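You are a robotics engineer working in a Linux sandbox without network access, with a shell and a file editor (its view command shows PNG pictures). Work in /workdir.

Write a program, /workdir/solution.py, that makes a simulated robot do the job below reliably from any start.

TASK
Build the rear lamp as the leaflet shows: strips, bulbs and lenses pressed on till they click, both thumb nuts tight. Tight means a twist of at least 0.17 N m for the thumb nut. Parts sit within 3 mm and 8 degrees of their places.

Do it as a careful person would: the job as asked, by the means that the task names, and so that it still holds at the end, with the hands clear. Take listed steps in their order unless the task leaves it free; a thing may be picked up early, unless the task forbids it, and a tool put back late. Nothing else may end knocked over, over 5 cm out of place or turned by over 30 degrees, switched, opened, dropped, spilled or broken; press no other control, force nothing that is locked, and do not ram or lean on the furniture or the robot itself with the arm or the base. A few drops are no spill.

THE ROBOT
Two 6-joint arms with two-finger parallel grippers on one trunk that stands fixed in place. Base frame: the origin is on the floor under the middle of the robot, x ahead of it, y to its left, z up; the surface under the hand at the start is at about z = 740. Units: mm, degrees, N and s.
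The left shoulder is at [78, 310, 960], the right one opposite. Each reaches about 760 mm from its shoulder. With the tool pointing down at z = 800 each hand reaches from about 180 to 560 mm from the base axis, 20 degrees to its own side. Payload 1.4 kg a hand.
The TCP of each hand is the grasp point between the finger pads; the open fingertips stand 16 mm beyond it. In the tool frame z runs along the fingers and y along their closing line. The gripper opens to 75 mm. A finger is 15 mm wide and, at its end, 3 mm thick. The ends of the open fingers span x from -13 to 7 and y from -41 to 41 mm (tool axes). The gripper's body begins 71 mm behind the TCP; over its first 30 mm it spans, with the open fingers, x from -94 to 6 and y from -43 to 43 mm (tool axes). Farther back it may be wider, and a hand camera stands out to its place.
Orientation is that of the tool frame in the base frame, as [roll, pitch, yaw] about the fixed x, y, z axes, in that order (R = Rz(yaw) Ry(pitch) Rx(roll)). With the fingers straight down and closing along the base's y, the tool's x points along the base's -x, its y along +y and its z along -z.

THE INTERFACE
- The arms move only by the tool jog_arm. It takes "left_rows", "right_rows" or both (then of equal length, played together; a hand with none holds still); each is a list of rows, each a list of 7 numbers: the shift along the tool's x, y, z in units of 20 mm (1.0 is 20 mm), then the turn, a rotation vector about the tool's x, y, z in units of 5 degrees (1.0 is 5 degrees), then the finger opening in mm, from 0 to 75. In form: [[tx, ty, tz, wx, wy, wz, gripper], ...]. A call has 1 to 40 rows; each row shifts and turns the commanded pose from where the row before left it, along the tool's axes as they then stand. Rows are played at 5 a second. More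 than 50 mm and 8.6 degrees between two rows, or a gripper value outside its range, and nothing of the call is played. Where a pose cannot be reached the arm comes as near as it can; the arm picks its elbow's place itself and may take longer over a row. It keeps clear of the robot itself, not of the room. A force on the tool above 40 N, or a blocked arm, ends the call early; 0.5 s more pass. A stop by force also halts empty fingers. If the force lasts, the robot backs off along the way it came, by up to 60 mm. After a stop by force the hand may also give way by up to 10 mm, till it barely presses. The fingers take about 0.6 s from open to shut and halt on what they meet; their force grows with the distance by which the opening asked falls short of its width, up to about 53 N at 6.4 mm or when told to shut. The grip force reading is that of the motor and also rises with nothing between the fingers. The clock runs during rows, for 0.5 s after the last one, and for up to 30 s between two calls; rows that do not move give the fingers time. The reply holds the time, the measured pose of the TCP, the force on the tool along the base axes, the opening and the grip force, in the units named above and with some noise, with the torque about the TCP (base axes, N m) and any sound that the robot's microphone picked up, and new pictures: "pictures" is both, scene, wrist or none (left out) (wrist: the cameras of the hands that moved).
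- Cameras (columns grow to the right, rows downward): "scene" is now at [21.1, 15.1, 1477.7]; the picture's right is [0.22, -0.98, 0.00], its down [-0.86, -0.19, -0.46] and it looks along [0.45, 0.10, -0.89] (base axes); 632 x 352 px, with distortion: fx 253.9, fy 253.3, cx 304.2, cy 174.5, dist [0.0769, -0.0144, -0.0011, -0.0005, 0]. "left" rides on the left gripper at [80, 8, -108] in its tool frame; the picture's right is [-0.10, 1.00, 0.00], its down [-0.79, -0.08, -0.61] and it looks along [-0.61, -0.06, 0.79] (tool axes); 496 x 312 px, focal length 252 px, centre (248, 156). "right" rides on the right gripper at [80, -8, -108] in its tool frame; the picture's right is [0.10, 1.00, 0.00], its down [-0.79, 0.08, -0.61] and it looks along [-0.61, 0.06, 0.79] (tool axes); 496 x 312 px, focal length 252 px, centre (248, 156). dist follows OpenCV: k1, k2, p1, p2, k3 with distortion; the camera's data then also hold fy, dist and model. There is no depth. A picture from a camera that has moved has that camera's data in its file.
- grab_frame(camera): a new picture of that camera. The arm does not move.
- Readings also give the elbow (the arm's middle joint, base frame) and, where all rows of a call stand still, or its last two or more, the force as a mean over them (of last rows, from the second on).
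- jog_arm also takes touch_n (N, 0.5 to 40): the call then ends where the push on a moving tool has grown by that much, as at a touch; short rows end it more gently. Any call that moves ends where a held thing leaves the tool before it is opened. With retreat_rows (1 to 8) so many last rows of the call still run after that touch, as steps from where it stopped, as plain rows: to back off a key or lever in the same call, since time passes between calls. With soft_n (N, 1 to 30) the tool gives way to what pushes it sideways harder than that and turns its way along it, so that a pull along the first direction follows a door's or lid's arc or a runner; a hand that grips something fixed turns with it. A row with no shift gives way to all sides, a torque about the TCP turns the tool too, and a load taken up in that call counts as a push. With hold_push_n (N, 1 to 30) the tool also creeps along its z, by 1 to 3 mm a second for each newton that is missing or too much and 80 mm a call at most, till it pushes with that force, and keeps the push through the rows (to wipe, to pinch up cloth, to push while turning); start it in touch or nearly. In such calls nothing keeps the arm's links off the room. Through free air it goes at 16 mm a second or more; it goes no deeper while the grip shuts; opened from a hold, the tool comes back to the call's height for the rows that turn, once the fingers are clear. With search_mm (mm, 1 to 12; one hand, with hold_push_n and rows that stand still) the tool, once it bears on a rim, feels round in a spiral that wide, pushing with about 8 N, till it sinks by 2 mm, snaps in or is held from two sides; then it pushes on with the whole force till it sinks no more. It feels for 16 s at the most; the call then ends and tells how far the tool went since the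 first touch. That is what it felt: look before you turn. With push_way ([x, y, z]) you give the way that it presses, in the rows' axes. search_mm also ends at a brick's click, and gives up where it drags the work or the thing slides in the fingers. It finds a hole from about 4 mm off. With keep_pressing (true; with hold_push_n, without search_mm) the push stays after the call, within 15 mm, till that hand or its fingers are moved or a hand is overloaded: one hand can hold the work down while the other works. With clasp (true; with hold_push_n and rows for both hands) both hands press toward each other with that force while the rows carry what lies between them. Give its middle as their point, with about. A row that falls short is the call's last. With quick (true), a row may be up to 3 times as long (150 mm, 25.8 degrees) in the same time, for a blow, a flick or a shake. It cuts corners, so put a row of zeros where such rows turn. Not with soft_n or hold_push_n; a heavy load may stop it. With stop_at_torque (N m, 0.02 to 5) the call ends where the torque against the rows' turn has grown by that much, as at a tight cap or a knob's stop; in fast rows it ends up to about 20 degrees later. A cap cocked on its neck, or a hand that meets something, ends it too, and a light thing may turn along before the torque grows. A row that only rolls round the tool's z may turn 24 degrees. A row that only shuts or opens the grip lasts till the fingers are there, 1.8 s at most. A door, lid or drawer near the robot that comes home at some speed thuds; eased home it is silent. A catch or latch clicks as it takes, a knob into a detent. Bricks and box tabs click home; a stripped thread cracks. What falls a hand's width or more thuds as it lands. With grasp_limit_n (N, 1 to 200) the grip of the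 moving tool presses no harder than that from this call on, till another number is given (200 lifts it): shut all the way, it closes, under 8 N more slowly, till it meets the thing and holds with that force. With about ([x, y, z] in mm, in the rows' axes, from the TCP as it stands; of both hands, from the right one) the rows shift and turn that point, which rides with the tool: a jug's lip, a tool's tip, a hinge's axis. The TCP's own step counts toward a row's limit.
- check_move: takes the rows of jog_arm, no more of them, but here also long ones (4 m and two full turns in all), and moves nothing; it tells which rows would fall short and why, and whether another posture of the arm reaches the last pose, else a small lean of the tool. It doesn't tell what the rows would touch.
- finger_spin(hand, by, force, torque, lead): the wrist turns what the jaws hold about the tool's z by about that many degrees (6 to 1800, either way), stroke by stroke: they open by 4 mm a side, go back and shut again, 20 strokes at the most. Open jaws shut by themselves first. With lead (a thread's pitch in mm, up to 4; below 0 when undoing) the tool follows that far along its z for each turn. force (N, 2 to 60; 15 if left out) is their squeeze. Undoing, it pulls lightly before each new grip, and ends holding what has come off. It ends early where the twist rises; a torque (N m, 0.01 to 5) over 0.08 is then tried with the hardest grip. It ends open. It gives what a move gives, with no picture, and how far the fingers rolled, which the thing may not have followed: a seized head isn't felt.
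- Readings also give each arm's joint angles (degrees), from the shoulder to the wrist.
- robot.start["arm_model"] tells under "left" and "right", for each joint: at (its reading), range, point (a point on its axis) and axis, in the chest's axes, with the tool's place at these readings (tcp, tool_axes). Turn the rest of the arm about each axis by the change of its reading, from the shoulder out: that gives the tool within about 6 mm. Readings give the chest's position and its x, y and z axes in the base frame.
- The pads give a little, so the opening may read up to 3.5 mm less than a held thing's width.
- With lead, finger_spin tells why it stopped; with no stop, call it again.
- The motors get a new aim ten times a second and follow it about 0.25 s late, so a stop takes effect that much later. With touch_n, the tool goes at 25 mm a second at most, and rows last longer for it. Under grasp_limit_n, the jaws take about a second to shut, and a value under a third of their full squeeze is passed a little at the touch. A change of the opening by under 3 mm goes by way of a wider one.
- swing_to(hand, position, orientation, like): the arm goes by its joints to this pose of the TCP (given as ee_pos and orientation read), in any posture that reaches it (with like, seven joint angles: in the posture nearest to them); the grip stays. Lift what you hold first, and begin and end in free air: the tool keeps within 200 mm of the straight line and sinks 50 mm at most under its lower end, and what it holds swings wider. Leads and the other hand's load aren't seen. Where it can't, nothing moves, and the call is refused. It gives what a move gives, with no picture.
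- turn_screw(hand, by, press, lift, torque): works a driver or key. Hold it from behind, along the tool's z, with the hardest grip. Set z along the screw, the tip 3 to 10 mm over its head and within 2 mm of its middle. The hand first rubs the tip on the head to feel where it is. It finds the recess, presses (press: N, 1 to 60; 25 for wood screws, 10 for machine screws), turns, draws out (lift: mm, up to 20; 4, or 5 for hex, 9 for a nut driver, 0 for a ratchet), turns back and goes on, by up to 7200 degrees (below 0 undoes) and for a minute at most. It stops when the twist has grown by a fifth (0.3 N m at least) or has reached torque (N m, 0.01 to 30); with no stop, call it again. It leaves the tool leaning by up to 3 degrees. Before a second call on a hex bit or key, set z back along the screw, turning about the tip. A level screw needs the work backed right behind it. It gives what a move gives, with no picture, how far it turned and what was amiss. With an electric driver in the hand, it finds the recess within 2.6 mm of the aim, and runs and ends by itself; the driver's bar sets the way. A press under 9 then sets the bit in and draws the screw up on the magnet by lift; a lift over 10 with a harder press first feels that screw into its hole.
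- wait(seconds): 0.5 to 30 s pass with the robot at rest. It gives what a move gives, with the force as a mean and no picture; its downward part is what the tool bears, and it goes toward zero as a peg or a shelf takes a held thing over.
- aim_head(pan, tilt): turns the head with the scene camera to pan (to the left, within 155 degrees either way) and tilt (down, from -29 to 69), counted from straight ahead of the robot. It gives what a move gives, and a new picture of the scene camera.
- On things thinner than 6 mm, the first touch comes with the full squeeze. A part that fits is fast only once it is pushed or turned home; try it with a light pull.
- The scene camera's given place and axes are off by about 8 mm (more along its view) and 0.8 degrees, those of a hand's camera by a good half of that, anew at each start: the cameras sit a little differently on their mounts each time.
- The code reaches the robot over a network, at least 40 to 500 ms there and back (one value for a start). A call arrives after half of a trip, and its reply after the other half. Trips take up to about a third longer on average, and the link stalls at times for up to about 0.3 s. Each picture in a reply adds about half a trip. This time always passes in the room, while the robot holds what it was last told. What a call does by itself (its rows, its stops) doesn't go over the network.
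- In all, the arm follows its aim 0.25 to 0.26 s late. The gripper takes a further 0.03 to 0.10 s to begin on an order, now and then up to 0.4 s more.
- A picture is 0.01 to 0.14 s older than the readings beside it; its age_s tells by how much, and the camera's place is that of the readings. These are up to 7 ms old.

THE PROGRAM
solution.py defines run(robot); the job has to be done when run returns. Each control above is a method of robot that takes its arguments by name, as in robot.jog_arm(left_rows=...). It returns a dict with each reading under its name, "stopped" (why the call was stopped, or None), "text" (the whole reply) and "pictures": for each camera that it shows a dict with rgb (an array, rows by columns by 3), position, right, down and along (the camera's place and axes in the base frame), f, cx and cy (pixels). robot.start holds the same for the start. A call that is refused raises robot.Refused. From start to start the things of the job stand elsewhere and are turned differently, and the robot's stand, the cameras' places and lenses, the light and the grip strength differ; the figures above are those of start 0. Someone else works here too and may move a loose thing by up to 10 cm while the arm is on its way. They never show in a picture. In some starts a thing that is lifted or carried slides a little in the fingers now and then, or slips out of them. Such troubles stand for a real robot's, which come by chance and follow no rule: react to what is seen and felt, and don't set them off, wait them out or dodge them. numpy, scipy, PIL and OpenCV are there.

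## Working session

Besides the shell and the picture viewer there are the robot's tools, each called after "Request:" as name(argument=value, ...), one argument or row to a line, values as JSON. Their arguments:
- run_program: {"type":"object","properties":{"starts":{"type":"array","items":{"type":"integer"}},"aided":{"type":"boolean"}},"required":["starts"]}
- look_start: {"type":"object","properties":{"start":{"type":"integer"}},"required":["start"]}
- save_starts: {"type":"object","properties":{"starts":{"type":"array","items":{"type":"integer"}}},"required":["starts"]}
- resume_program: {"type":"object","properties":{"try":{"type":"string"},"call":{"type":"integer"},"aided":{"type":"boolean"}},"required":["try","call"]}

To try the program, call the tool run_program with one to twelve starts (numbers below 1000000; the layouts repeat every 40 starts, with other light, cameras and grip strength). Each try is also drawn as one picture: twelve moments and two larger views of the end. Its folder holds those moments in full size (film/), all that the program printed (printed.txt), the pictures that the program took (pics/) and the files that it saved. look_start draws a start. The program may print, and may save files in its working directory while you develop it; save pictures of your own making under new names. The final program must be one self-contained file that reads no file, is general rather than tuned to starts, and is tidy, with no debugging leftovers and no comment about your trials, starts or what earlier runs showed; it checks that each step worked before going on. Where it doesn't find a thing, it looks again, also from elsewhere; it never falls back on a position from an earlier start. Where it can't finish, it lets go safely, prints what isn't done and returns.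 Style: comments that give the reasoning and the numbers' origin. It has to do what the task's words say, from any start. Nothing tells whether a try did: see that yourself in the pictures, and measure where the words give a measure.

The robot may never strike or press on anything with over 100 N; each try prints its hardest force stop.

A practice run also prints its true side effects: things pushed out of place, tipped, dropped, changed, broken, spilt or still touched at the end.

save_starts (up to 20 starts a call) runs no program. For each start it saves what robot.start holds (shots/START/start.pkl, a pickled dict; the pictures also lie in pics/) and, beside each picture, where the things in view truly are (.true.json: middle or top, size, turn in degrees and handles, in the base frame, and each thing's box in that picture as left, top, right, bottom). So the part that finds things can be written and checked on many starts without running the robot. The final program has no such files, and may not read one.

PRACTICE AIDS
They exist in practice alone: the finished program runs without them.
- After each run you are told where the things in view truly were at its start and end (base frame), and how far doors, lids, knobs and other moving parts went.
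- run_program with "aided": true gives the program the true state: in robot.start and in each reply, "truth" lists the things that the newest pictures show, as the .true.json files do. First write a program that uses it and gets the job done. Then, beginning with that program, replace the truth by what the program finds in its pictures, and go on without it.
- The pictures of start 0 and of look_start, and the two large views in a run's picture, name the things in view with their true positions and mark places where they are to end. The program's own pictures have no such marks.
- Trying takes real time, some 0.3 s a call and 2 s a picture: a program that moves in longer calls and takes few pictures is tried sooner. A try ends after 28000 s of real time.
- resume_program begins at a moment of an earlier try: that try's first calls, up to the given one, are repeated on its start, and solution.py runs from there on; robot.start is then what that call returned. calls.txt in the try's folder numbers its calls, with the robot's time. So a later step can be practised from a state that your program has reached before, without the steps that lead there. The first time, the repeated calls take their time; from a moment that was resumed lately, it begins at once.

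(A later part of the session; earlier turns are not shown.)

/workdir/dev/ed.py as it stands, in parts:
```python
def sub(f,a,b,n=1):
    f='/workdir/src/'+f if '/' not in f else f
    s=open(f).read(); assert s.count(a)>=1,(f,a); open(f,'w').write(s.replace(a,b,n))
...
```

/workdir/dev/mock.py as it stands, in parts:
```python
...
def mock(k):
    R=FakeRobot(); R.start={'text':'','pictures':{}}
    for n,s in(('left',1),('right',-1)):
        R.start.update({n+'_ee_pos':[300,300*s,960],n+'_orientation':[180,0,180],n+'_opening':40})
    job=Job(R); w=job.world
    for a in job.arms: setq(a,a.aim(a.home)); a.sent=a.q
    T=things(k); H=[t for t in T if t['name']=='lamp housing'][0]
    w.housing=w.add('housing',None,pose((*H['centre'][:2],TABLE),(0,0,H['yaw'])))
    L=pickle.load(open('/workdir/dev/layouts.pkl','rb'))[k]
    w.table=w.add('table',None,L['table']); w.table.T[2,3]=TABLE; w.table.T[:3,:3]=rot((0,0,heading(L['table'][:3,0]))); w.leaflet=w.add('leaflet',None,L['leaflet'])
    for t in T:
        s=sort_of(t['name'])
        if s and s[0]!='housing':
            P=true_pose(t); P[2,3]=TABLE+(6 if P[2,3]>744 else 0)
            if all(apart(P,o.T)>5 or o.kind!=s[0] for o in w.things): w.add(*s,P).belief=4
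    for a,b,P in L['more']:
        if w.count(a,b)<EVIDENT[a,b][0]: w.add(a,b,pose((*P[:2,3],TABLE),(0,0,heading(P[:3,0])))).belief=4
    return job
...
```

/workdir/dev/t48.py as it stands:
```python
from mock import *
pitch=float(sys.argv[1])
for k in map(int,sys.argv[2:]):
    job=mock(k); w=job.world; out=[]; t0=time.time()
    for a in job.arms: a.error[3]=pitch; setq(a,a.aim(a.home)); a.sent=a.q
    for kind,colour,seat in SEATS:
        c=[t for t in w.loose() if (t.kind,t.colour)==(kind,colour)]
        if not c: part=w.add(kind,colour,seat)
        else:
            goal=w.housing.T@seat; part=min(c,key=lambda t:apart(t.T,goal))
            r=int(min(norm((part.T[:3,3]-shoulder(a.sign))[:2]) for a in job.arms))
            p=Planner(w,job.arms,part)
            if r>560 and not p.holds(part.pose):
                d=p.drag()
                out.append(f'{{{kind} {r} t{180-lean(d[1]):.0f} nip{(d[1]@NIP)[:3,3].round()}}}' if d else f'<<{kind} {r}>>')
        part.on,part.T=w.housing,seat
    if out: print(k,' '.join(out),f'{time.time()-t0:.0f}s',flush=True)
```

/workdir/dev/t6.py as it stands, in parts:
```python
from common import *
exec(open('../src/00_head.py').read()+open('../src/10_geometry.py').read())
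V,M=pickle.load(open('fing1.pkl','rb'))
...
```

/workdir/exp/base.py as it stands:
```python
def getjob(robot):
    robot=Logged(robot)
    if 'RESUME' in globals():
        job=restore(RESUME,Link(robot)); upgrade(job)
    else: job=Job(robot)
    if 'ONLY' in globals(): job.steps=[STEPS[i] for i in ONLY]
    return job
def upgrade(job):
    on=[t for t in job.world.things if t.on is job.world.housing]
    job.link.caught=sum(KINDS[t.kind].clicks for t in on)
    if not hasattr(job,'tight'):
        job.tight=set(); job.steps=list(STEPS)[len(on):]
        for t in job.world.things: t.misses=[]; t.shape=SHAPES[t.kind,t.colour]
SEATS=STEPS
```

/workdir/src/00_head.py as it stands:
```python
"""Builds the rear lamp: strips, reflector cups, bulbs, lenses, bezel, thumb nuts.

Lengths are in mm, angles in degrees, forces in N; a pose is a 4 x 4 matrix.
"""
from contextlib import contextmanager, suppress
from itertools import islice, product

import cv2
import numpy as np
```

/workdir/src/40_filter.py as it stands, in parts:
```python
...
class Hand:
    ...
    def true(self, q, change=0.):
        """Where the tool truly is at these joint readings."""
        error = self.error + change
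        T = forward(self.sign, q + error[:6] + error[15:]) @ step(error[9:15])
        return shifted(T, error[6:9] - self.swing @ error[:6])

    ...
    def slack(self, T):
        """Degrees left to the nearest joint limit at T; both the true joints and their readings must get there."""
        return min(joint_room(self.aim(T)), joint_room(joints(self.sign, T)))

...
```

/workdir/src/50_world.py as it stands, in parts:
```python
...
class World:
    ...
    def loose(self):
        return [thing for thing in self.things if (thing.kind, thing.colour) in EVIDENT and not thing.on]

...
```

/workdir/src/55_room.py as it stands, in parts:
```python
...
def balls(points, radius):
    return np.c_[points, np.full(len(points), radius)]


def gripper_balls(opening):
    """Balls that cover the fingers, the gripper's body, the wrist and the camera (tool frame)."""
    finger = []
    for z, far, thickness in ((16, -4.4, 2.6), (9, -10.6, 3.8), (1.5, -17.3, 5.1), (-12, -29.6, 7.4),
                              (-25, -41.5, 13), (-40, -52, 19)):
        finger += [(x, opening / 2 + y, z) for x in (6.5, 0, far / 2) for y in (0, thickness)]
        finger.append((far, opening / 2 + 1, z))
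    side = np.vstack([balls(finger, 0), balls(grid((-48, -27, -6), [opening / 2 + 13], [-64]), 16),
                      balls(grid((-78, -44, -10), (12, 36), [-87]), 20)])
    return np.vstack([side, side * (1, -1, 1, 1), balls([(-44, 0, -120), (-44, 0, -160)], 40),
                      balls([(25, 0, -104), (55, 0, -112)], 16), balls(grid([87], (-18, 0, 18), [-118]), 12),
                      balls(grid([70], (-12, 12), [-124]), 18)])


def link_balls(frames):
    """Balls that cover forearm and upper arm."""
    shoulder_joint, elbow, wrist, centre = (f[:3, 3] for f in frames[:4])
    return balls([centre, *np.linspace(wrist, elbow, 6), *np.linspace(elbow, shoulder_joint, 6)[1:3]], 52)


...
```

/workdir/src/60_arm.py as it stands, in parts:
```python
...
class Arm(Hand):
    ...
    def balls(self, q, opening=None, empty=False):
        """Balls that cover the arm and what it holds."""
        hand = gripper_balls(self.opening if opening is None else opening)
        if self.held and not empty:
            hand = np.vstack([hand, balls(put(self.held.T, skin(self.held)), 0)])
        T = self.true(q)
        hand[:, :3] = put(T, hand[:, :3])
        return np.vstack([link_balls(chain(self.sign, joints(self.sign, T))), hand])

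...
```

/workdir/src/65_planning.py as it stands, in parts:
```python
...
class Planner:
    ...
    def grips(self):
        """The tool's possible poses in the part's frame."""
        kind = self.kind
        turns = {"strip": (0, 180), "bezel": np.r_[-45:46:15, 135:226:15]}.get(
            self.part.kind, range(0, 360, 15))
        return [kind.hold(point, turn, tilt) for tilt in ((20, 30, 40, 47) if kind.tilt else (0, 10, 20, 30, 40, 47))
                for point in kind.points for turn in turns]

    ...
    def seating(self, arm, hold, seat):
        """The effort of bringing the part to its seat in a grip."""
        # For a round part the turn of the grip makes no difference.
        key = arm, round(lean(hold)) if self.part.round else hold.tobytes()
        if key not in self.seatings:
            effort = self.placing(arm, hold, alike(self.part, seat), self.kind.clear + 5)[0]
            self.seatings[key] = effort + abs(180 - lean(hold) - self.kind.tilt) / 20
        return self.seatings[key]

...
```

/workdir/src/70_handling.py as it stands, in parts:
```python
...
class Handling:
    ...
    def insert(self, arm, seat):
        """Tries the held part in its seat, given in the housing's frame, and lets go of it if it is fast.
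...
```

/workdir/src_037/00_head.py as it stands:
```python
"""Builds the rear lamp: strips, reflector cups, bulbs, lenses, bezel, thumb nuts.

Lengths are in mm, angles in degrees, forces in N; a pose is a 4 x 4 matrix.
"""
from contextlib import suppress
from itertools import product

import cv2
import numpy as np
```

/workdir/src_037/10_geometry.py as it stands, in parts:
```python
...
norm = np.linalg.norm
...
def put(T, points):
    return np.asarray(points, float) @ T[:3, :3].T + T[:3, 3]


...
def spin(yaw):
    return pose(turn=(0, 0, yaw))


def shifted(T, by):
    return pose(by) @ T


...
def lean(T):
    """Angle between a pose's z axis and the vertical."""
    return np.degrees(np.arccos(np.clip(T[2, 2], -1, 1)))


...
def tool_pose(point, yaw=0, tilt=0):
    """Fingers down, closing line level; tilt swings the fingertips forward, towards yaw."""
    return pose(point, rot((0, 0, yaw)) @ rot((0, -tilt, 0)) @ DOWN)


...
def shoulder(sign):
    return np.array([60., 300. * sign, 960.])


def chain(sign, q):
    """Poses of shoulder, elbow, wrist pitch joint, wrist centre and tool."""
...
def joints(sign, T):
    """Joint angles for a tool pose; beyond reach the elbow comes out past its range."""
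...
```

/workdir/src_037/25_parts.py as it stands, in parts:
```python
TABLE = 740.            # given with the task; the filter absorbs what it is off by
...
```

```bash
cd /workdir; cat > /tmp/e3.py <<'E'
import sys; sys.path.insert(0,'/workdir/dev')
from ed import *
sub('65_planning.py','''for tilt in ((20, 30, 40, 47) if kind.tilt else (0, 10, 20, 30, 40, 47))
                for point in kind.points for turn in turns]''','''for tilt in (0, 10, 20, 30, 40, 47)
                for point in kind.points for turn in turns]''')
sub('65_planning.py','''        # For a round part the turn of the grip makes no difference.
''','''        if 180 - lean(hold) < self.kind.tilt / 2:
            return np.inf
        # For a round part the turn of the grip makes no difference.
''')
E
python /tmp/e3.py; cat /tmp/f1.txt; python dev/build.py exp/base.py; cd dev; export OMP_NUM_THREADS=1; cat > t76.py <<'E'
from mock import *
for k in range(40):
    job=mock(k); w=job.world
    out=[]
    for t in w.loose():
        rs=[norm((t.T[:3,3]-shoulder(a.sign))[:2]) for a in job.arms]; r=min(rs)
        if r>600: out.append(f"{t.kind} {r:.0f}{'lr'[int(np.argmin(rs))]}")
    if out: print(k,out,end='; ')
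E
python t76.py; cat ../src/10_geometry.py | sed -n 60,136p; sed -n 1,120p ../src/25_parts.py
```

```text
built 2454
1 ['lens 604l']; 2 ['cup 661l', 'cup 607r', 'lens 720l']; 3 ['lens 625l']; 6 ['cup 670l', 'bulb 602r', 'bulb 654r', 'lens 679l']; 7 ['lens 639l', 'bulb 611l', 'bulb 631r']; 8 ['bulb 624r', 'lens 623l']; 9 ['lens 604l']; 12 ['lens 626l']; 13 ['cup 641l', 'bulb 623r']; 16 ['cup 626l', 'nut 612r']; 18 ['bulb 603r']; 19 ['cup 721l', 'lens 650l', 'bulb 616r', 'bulb 631r']; 21 ['cup 634l', 'lens 642l']; 22 ['cup 680l', 'lens 647l', 'nut 644l']; 24 ['lens 609l']; 25 ['cup 706l', 'lens 634l', 'strip 653l']; 28 ['nut 615l']; 29 ['bulb 669r', 'lens 621l']; 31 ['cup 682r']; 33 ['nut 711l']; 34 ['cup 606l', 'bulb 612l', 'lens 624l']; 36 ['lens 743l']; 37 ['lens 651l']; 38 ['bulb 611l', 'bulb 601l']; def wrap(angle, period=360):
    return (angle + period / 2) % period - period / 2


def lean(T):
    """Angle between a pose's z axis and the vertical."""
    return np.degrees(np.arccos(np.clip(T[2, 2], -1, 1)))


def apart(A, B):
    return norm(A[:2, 3] - B[:2, 3])


def tool_pose(point, yaw=0, tilt=0):
    """Fingers down, closing line level; tilt swings the fingertips forward, towards yaw."""
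    return pose(point, rot((0, 0, yaw)) @ rot((0, -tilt, 0)) @ DOWN)


def slopes(function, size, h=0.01):
    """Jacobian of a function of a vector, at zero."""
    f0 = function(np.zeros(size))
    return np.stack([(function(h * e) - f0) / h for e in np.eye(size)], -1)


# ---------------------------------------------------------------- kinematics
# Axes, link lengths and ranges are those of robot.start["arm_model"]. sign is +1 for the
# left arm and -1 for the right. The joints: turret, shoulder, elbow, wrist pitch, yaw, roll.

JOINT_LOW = np.array([-148., -88., 2., -88., 2., -118.])
JOINT_HIGH = np.array([173., 118., 175., 88., 178., 118.])
UPPER_ARM, FOREARM, FOREARM_BEND = 264., np.hypot(245, 60), np.degrees(np.arctan2(60, 245))
WRIST_LINK = 74.
WRIST_IN_TOOL = np.array([-44., 0., -166.3])


def shoulder(sign):
    return np.array([60., 300. * sign, 960.])


def chain(sign, q):
    """Poses of shoulder, elbow, wrist pitch joint, wrist centre and tool."""
    frames = [pose(shoulder(sign), (0, 0, -sign * q[0])) @ pose((20, 0, 0), (0, q[1], 0))]
    for link in (pose((0, 0, UPPER_ARM), (0, q[2] - 90, 0)),
                 pose((245, 0, 60), (0, q[3] - 90, 0)),
                 pose((0, 0, -WRIST_LINK), rot((sign * (q[4] - 90), 0, 0)) @ rot((0, 0, sign * q[5]))),
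                 pose(WRIST_IN_TOOL, DOWN)):
        frames.append(frames[-1] @ link)
    return frames


def forward(sign, q):
    return chain(sign, q)[-1]


def joints(sign, T):
    """Joint angles for a tool pose; beyond reach the elbow comes out past its range."""
    wrist = put(T, WRIST_IN_TOOL) - shoulder(sign)
    turret = heading(wrist)
    Q = rot((0, 0, -turret)) @ T[:3, :3] @ DOWN
    pitch = np.arctan2(Q[0, 2], Q[2, 2])
    r = norm(wrist[:2]) + WRIST_LINK * np.sin(pitch) - 20
    z = wrist[2] + WRIST_LINK * np.cos(pitch)
    d = np.hypot(r, z)
    at_shoulder, at_elbow = np.degrees(np.arccos(np.clip(
        [(UPPER_ARM ** 2 + d * d - FOREARM ** 2) / (2 * UPPER_ARM * d),
         (UPPER_ARM ** 2 + FOREARM ** 2 - d * d) / (2 * UPPER_ARM * FOREARM)], -1, 1)))
    upper = 90 - heading((r, z)) - at_shoulder
    elbow = 180 + FOREARM_BEND - at_elbow
    return np.array([-sign * turret, upper, elbow, wrap(np.degrees(pitch) - upper - elbow + 180),
                     90 - sign * np.degrees(np.arcsin(np.clip(Q[1, 2], -1, 1))),
                     sign * heading((Q[1, 1], Q[1, 0]))])


def joint_room(q):
    """Degrees left to the nearest joint limit; the elbow also has to stay bent by 10."""
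    return min((q - JOINT_LOW).min(), (JOINT_HIGH - q).min(), q[2] - FOREARM_BEND - 10)


TABLE = 740.            # given with the task; the filter absorbs what it is off by
TABLE_HALF = np.array([650., 350.])
# The leaflet leans back from its foot line, its x axis; it is read from the side of -y.
LEAFLET_HALF = np.array([210., 148.5])
LEAFLET_FACE = pose(turn=(60, 0, 0)) @ pose((0, LEAFLET_HALF[1], 0))
DECK = 24.              # top of the housing above the table
SOCKETS = [(u, 18) for u in (-111, -37, 37, 111)]     # in the housing's frame, TURN to FOG
FRAMES = [(u, -41) for u in (-100, 100)]
STUDS = [(u, 18) for u in (-175, 175)]
RACK = [(u, 0) for u in (-65.5, -21.8, 21.8, 65.5)]     # the bulb rack's slots, 6 mm above the table
LIGHTS = ["orange", "red", "white", "red"]              # the leaflet's colours, TURN to FOG


def surround(r, bottom, top, margin):
    """Points just outside the outline of an upright cylinder whose x axis faces the camera."""
    return np.vstack([circle(r + margin, top, 8, start=80, stop=280),
                      circle(r + margin, bottom, 8, start=-100, stop=100)])


def drum(r, bottom, top, at=(0, 0)):
    return np.vstack([circle(r, bottom, 16, at), circle(r, top, 16, at)])


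def rim(half, z, count=10):
    """Points along a rectangle."""
    return np.vstack([grid(np.linspace(-half[0], half[0], count), (-half[1], half[1]), [z]),
                      grid((-half[0], half[0]), np.linspace(-half[1], half[1], count // 2), [z])])


def bulb_shape(colour):
    shape = Shape()
    shape.turned([(0, 16.9), (8.5, 16.9), (8.5, 30.3), (5.6, 33.5), (0, 33.5)],
                 ANY if colour == "white" else REDDER, count=24, sides=[1, 2])
    shape.lumps = [drum(9, 2, 34)]
    shape.solids = [solid(0, 34, radius=9)]
    tints = {"white": .4, "bright": .6} if colour == "white" else {colour: 1}     # brighter than bezel and rack
    shape.probes = [(np.vstack([circle(5.5, z, 6) for z in (20, 26, 31)]), tints),
                    (surround(9, 12, 33, 4), {name: -weight for name, weight in tints.items()})]
    return shape


def bladed_shape(colour):
    """A bulb with its grey collar and flat blade, which show well against the dark housing only."""
    shape = bulb_shape(colour)
    shape.turned([(0, 9.6), (8.8, 9.6), (8.8, 16), (8.8, 17)], ANY, sides=[1])
    shape.boxed((7.9, 2.35), [(-1, .35), (0, .35), (0, 9)], LIGHTER, spacing=1.5, trim=.8)
    for x, y in grid((-1, 1), (-1, 1), [0])[:, :2]:
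        shape.add(grid([7.9 * x], [2.35 * y], np.arange(1, 9, 1.5)), (x, 0, 0), (0, y, 0), LIGHTER)
    shape.drums = [(8.8, 9.6, 10.6)]
    return shape


def lens_shape(colour):
    shape = Shape()
    shape.turned([(0, 0), (28.7, 0), (28.7, 3.2), (26, 3.2), (26, 36.6), (21.7, 40), (0, 40)],
                 ANY if colour == "white" else REDDER, count=48, sides=[3])
    shape.drums = [(25.8, 0, 36.6)]
    shape.lumps = [np.vstack([circle(29, 0), circle(27, 39)])]
    shape.solids = [solid(0, 40, radius=26), solid(0, 3.2, radius=28.7)]
    shape.probes = [(np.vstack([circle(21, 38, 12), circle(10, 38, 4), circle(22, 8, 8)]), {colour: 1}),
                    (surround(27, 0, 39, 6), {colour: -1})]
    return shape


def cup_shape():
    shape = Shape()
    shape.turned([(0, 0), (21.7, 0), (21.7, 13.8), (20.45, 15), (12.4, 4.3)], ANY, count=40)
    shape.edges[:40, 13] = .3       # its side mirrors the table
    shape.add(circle(12.4, 4.3, 32), -circle(1, 0, 32), circle(-.3, .95, 32), ANY, True)
    shape.mouths = [(20, 15)]
    shape.lumps = [drum(21.5, 0, 15)]
    shape.solids = [solid(0, 15, radius=21.5, bore=19), solid(0, 9, radius=21.5, bore=13)]
    shape.probes = [(np.vstack([circle(19.5, 14, 14), circle(16, 8, 10, start=70, stop=290)]),
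                     {"table": -.6, "white": .4}),
                    (surround(21.5, -3, 15, 6), {"table": .6, "white": -.4})]
    return shape


def nut_shape():
    shape = Shape()
    shape.turned([(0, 4.9), (11.2, 4.9), (11.2, 15), (0, 15)], DARKER, count=24, sides=[1])
    shape.add(circle(2.8, 15, 12), -circle(1, 0, 12), UP, LIGHTER, True)
    shape.lumps = [drum(11.5, 0, 15)]
    shape.solids = [solid(0, 15, radius=11.5)]
    shape.probes = [(np.vstack([circle(8, 14, 8), circle(8, 8, 8)]), {"dark": 1}),
                    (surround(11.5, 4, 15, 4), {"dark": -1})]
    return shape


def strip_shape():
    shape = Shape()
    shape.boxed((45, 12), [(0, .8), (0, 13.2), (-1, 13.2)], ANY)
    shape.edges[:, 12] = 1      # its sides mirror what is around, so the top stands out from them
    shape.boxed((45, 12), [(-1, .8), (0, .8), (0, 13.2)], REDDER)
    for x, y in grid((-1, 1), (-1, 1), [0])[:, :2]:
        shape.add(grid([45 * x], [12 * y], (4, 7, 10)), (x, 0, 0), (0, y, 0), REDDER)
    shape.lumps = [grid((-45, 45), (-12, 12), (0, 13))]
    shape.solids = [solid(0, 14, (45, 12))]
    shape.probes = [(rim((41, 8), 7), {"red": 1}), (rim((55, 22), 7), {"red": -1})]
    return shape


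def bezel_shape():
    shape = Shape()
    rings = [(u, 0) for u, _ in SOCKETS]
    for at in rings:
        shape.turned([(0, 0), (32, 0), (32, 8.6), (0, 8.6)], ANY, at, 40)
    shape.keep(lambda x, y, z: abs(y) > 17)
    for radius, count, at in [(27.2, 40, at) for at in rings] + [(3.55, 10, (u, 0)) for u, _ in STUDS]:
        shape.add(circle(radius, 8.6, count, at), -circle(1, 0, count), UP, ANY, True)
    for side in (-1, 1):    # the webs
        row = grid([-170, -162, -154, -146, -76, -72, -2, 2, 72, 76, 146, 154, 162, 170], [14 * side], [0])
        shape.add(row, -UP, (0, side, 0), ANY)
        shape.add(row + 8.6 * UP, (0, side, 0), UP, ANY)
    webs = [((u, 0), (10, 14)) for u in (-74, 0, 74)] + [((u, 0), (25, 14)) for u in (-163, 163)]
    shape.lumps = [grid((u - a, u + a), (-b, b), (0, 9)) for (u, _), (a, b) in webs] + [
        np.vstack([circle(r, z, 3, at, start, start + 65) for r in (27, 32) for z in (0, 9)])
        for at in rings for start in range(0, 360, 45)]
    shape.solids = [solid(0, 9, radius=32, at=at, bore=27) for at in rings] + [
```

```bash
cd /workdir/dev; cat /tmp/f1.txt; export OMP_NUM_THREADS=1; cat > t77.py <<'E'
from mock import *
job=mock(19); arm=job.arms[0]
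for opening in (0,50):
  body=gripper_balls(opening)
  for h in (4,8,12,16,30,40):
    row=[]
    for roll in (0,30,60,75,90,105,115):
        best=(0,0)
        for tilt in range(30,90,2):
            R=tool_pose((0,0,0),0,tilt)@spin(roll)
            R=shifted(R,-put(R,(0,0,16)))
            B=put(R,body[:,:3])[:,2]-body[:,3]
            if B[body[:,3]>0].min()+h<2.5 or B.min()+h<0: continue
            lo,hi=500,900
            for _ in range(10):
                m=(lo+hi)/2
                if arm.slack(shifted(R,(60+m,300,TABLE+h)))>1.5: lo=m
                else: hi=m
            best=max(best,(lo,tilt))
        row.append(f'{roll}:{best[0]:.0f}@{best[1]}')
    print(opening,h,' '.join(row))
E
python t77.py; grep -n "FINGER" ../src/25_parts.py; sed -n '/^FINGER/,/^def arm_lumps/p' ../src/25_parts.py; timeout 250 python t48.py 0 2 6 19 22 25 29 31 33 36
```

```text
0 4 0:648@36 30:645@34 60:701@46 75:746@62 90:746@60 105:736@52 115:732@48
0 8 0:714@54 30:717@54 60:743@62 75:750@64 90:750@62 105:741@54 115:737@50
0 12 0:721@56 30:723@56 60:747@64 75:753@66 90:753@64 105:745@56 115:741@52
0 16 0:721@56 30:729@58 60:751@66 75:756@68 90:756@66 105:749@58 115:746@54
0 30 0:738@62 30:740@62 60:761@72 75:764@76 90:764@74 105:760@64 115:757@60
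0 40 0:748@66 30:750@66 60:766@76 75:767@80 90:767@78 105:766@70 115:764@64
50 4 0:648@36 30:0@0 60:0@0 75:0@0 90:0@0 105:0@0 115:0@0
50 8 0:714@54 30:0@0 60:0@0 75:0@0 90:0@0 105:0@0 115:0@0
50 12 0:721@56 30:661@38 60:0@0 75:0@0 90:0@0 105:0@0 115:0@0
50 16 0:721@56 30:718@54 60:665@36 75:666@34 90:675@34 105:684@34 115:704@38
50 30 0:738@62 30:740@62 60:761@72 75:762@72 90:763@72 105:760@64 115:757@60
50 40 0:748@66 30:750@66 60:766@76 75:767@80 90:767@78 105:766@70 115:764@64
205:FINGER = np.array([(6.7, 24.9, -53.3), (6.7, 7.4, -11.9), (6.5, 2.6, 16), (5.9, .1, 15.8),
212:        corners = (FINGER + (0, opening / 2, 0)) * (1, side, 1)
FINGER = np.array([(6.7, 24.9, -53.3), (6.7, 7.4, -11.9), (6.5, 2.6, 16), (5.9, .1, 15.8),
                   (-4.4, .1, 15.9), (-17.3, .1, 1.5), (-47, 2.1, -31)])


def finger_shape(opening, eye):
    shape = Shape()
    for side in (-1, 1):
        corners = (FINGER + (0, opening / 2, 0)) * (1, side, 1)
        for a, b in zip(corners, corners[1:]):
            count = int(np.clip(norm(b - a) / 3, 2, 12))
            out = side * np.cross(b - a, eye - a)
            sight = np.cross(out, b - a)
            out, sight = out / norm(out), sight / norm(sight)
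            shape.add(a + (np.arange(count)[:, None] + .5) / count * (b - a), out + sight, out - sight, DARKER)
        base = grid((-60, 7), (side * opening / 2, side * (opening / 2 + 26)), [-72])
        shape.lumps += [corners[1:], np.vstack([corners[[0, 1, 5, 6]], base])]
    shape.lumps.append(grid((-94, 8), (-78, 78), (-63, -80)))
    return shape


# The plate that the arms stand on hangs over the table's front edge.
PLATE = grid((-150, 148), (-405, 405), (880, 894))


def arm_lumps(sign, q):
2 {lens 720 t62 nip[ 0. -3. 27.]} 2s
19 {cup 721 t56 nip[-4. -4. 10.]} 2s
25 {strip 652 t47 nip[ 1.  0. 12.]} {cup 705 t56 nip[-2.  1. 10.]} 2s
29 {bulb 669 t58 nip[-0. -1. 20.]} 2s
33 {nut 710 t56 nip[-1.  0. 10.]} 1s
36 {lens 743 t64 nip[ 1. -6. 32.]} 1s
```

```bash
cd /workdir/dev; export OMP_NUM_THREADS=1; (timeout 150 python fake.py 0 27 > /tmp/f2.txt 2>&1 &); timeout 150 python fake.py 0 4 2>&1 | tail -20; sleep 5; cat /tmp/f2.txt
```

```text
4 [] 467 cup right relay 10; cup right relay 0; white lens left relay 30; 4 134s
27 [] 420  4 107s
```

```bash
cd /workdir; cat > /tmp/e4.py <<'E'
import sys; sys.path.insert(0,'/workdir/dev')
from ed import *
sub('55_room.py','def gripper_balls(opening):','@lru_cache\ndef gripper_balls(opening):')
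sub('00_head.py','from itertools','from functools import lru_cache\nfrom itertools')
sub('60_arm.py','''        T = self.true(q)
        hand[:, :3] = put(T, hand[:, :3])
        return np.vstack([link_balls(chain(self.sign, joints(self.sign, T))), hand])''','''        T = self.true(q)
        return np.vstack([link_balls(chain(self.sign, joints(self.sign, T))), balls(put(T, hand[:, :3]), 0, hand[:, 3])])''')
sub('60_arm.py','balls(put(T, hand[:, :3]), 0, hand[:, 3])','balls(put(T, hand[:, :3]), hand[:, 3])')
E
python /tmp/e4.py; python dev/build.py exp/base.py; cd dev; export OMP_NUM_THREADS=1; timeout 200 python -m cProfile -s cumtime fake.py 0 4 2>&1 | head -40 | cut -c1-150
```

```text
built 2455
4 [] 467 cup right relay 10; cup right relay 0; white lens left relay 30; 4 100s
         53993216 function calls (53826008 primitive calls) in 100.782 seconds

   Ordered by: cumulative time

   ncalls  tottime  percall  cumtime  percall filename:lineno(function)
    383/1    0.003    0.000  100.787  100.787 {built-in method builtins.exec}
        1    0.000    0.000  100.787  100.787 fake.py:1(<module>)
        1    0.000    0.000  100.156  100.156 solution.py:2347(assemble)
       20    0.000    0.000  100.156    5.008 solution.py:2270(persist)
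       17    0.000    0.000   95.123    5.595 solution.py:2295(do_step)
       17    0.001    0.000   84.050    4.944 solution.py:2282(mount)
    24182    0.211    0.000   83.499    0.003 solution.py:1446(effort)
       17    0.002    0.000   81.222    4.778 solution.py:1935(bring)
       26    0.002    0.000   56.717    2.181 solution.py:1500(direct)
    34263    0.690    0.000   54.684    0.002 solution.py:1163(clearance)
       20    0.000    0.000   48.659    2.433 solution.py:1541(first_grip)
       46    0.023    0.000   46.574    1.012 solution.py:1478(holds)
   192597   17.495    0.000   36.976    0.000 solution.py:1084(depth)
492472/348475    0.103    0.000   30.553    0.000 {built-in method builtins.min}
      628    0.001    0.000   29.059    0.046 solution.py:1484(placing)
    10194    0.016    0.000   29.049    0.003 solution.py:1486(<genexpr>)
     9481    0.014    0.000   27.654    0.003 solution.py:1489(seating)
     7034    0.004    0.000   27.624    0.004 solution.py:1505(<genexpr>)
     9209    0.188    0.000   21.083    0.002 solution.py:1272(near)
  1478657   20.872    0.000   20.872    0.000 {method 'reduce' of 'numpy.ufunc' objects}
    74018    1.044    0.000   17.719    0.000 solution.py:1118(guard_room)
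  1806442    3.729    0.000   16.501    0.000 solution.py:24(pose)
   300218    5.817    0.000   15.921    0.000 solution.py:125(joints)
   172458    1.130    0.000   15.356    0.000 solution.py:789(aim)
        6    0.001    0.000   15.042    2.507 solution.py:1528(relay)
   159377    2.015    0.000   14.247    0.000 solution.py:110(chain)
    91365    0.159    0.000   13.953    0.000 solution.py:795(slack)
   284916    0.146    0.000   12.713    0.000 {method 'max' of 'numpy.ndarray' objects}
    34426    0.201    0.000   12.664    0.000 solution.py:1281(balls)
   284916    0.083    0.000   12.568    0.000 _methods.py:41(_amax)
  1925602    2.133    0.000   12.516    0.000 solution.py:20(rot)
   615456    2.480    0.000    9.907    0.000 _linalg.py:2623(norm)
  1925602    9.428    0.000    9.428    0.000 {Rodrigues}
        3    0.000    0.000    8.840    2.947 solution.py:1553(regripping)
```

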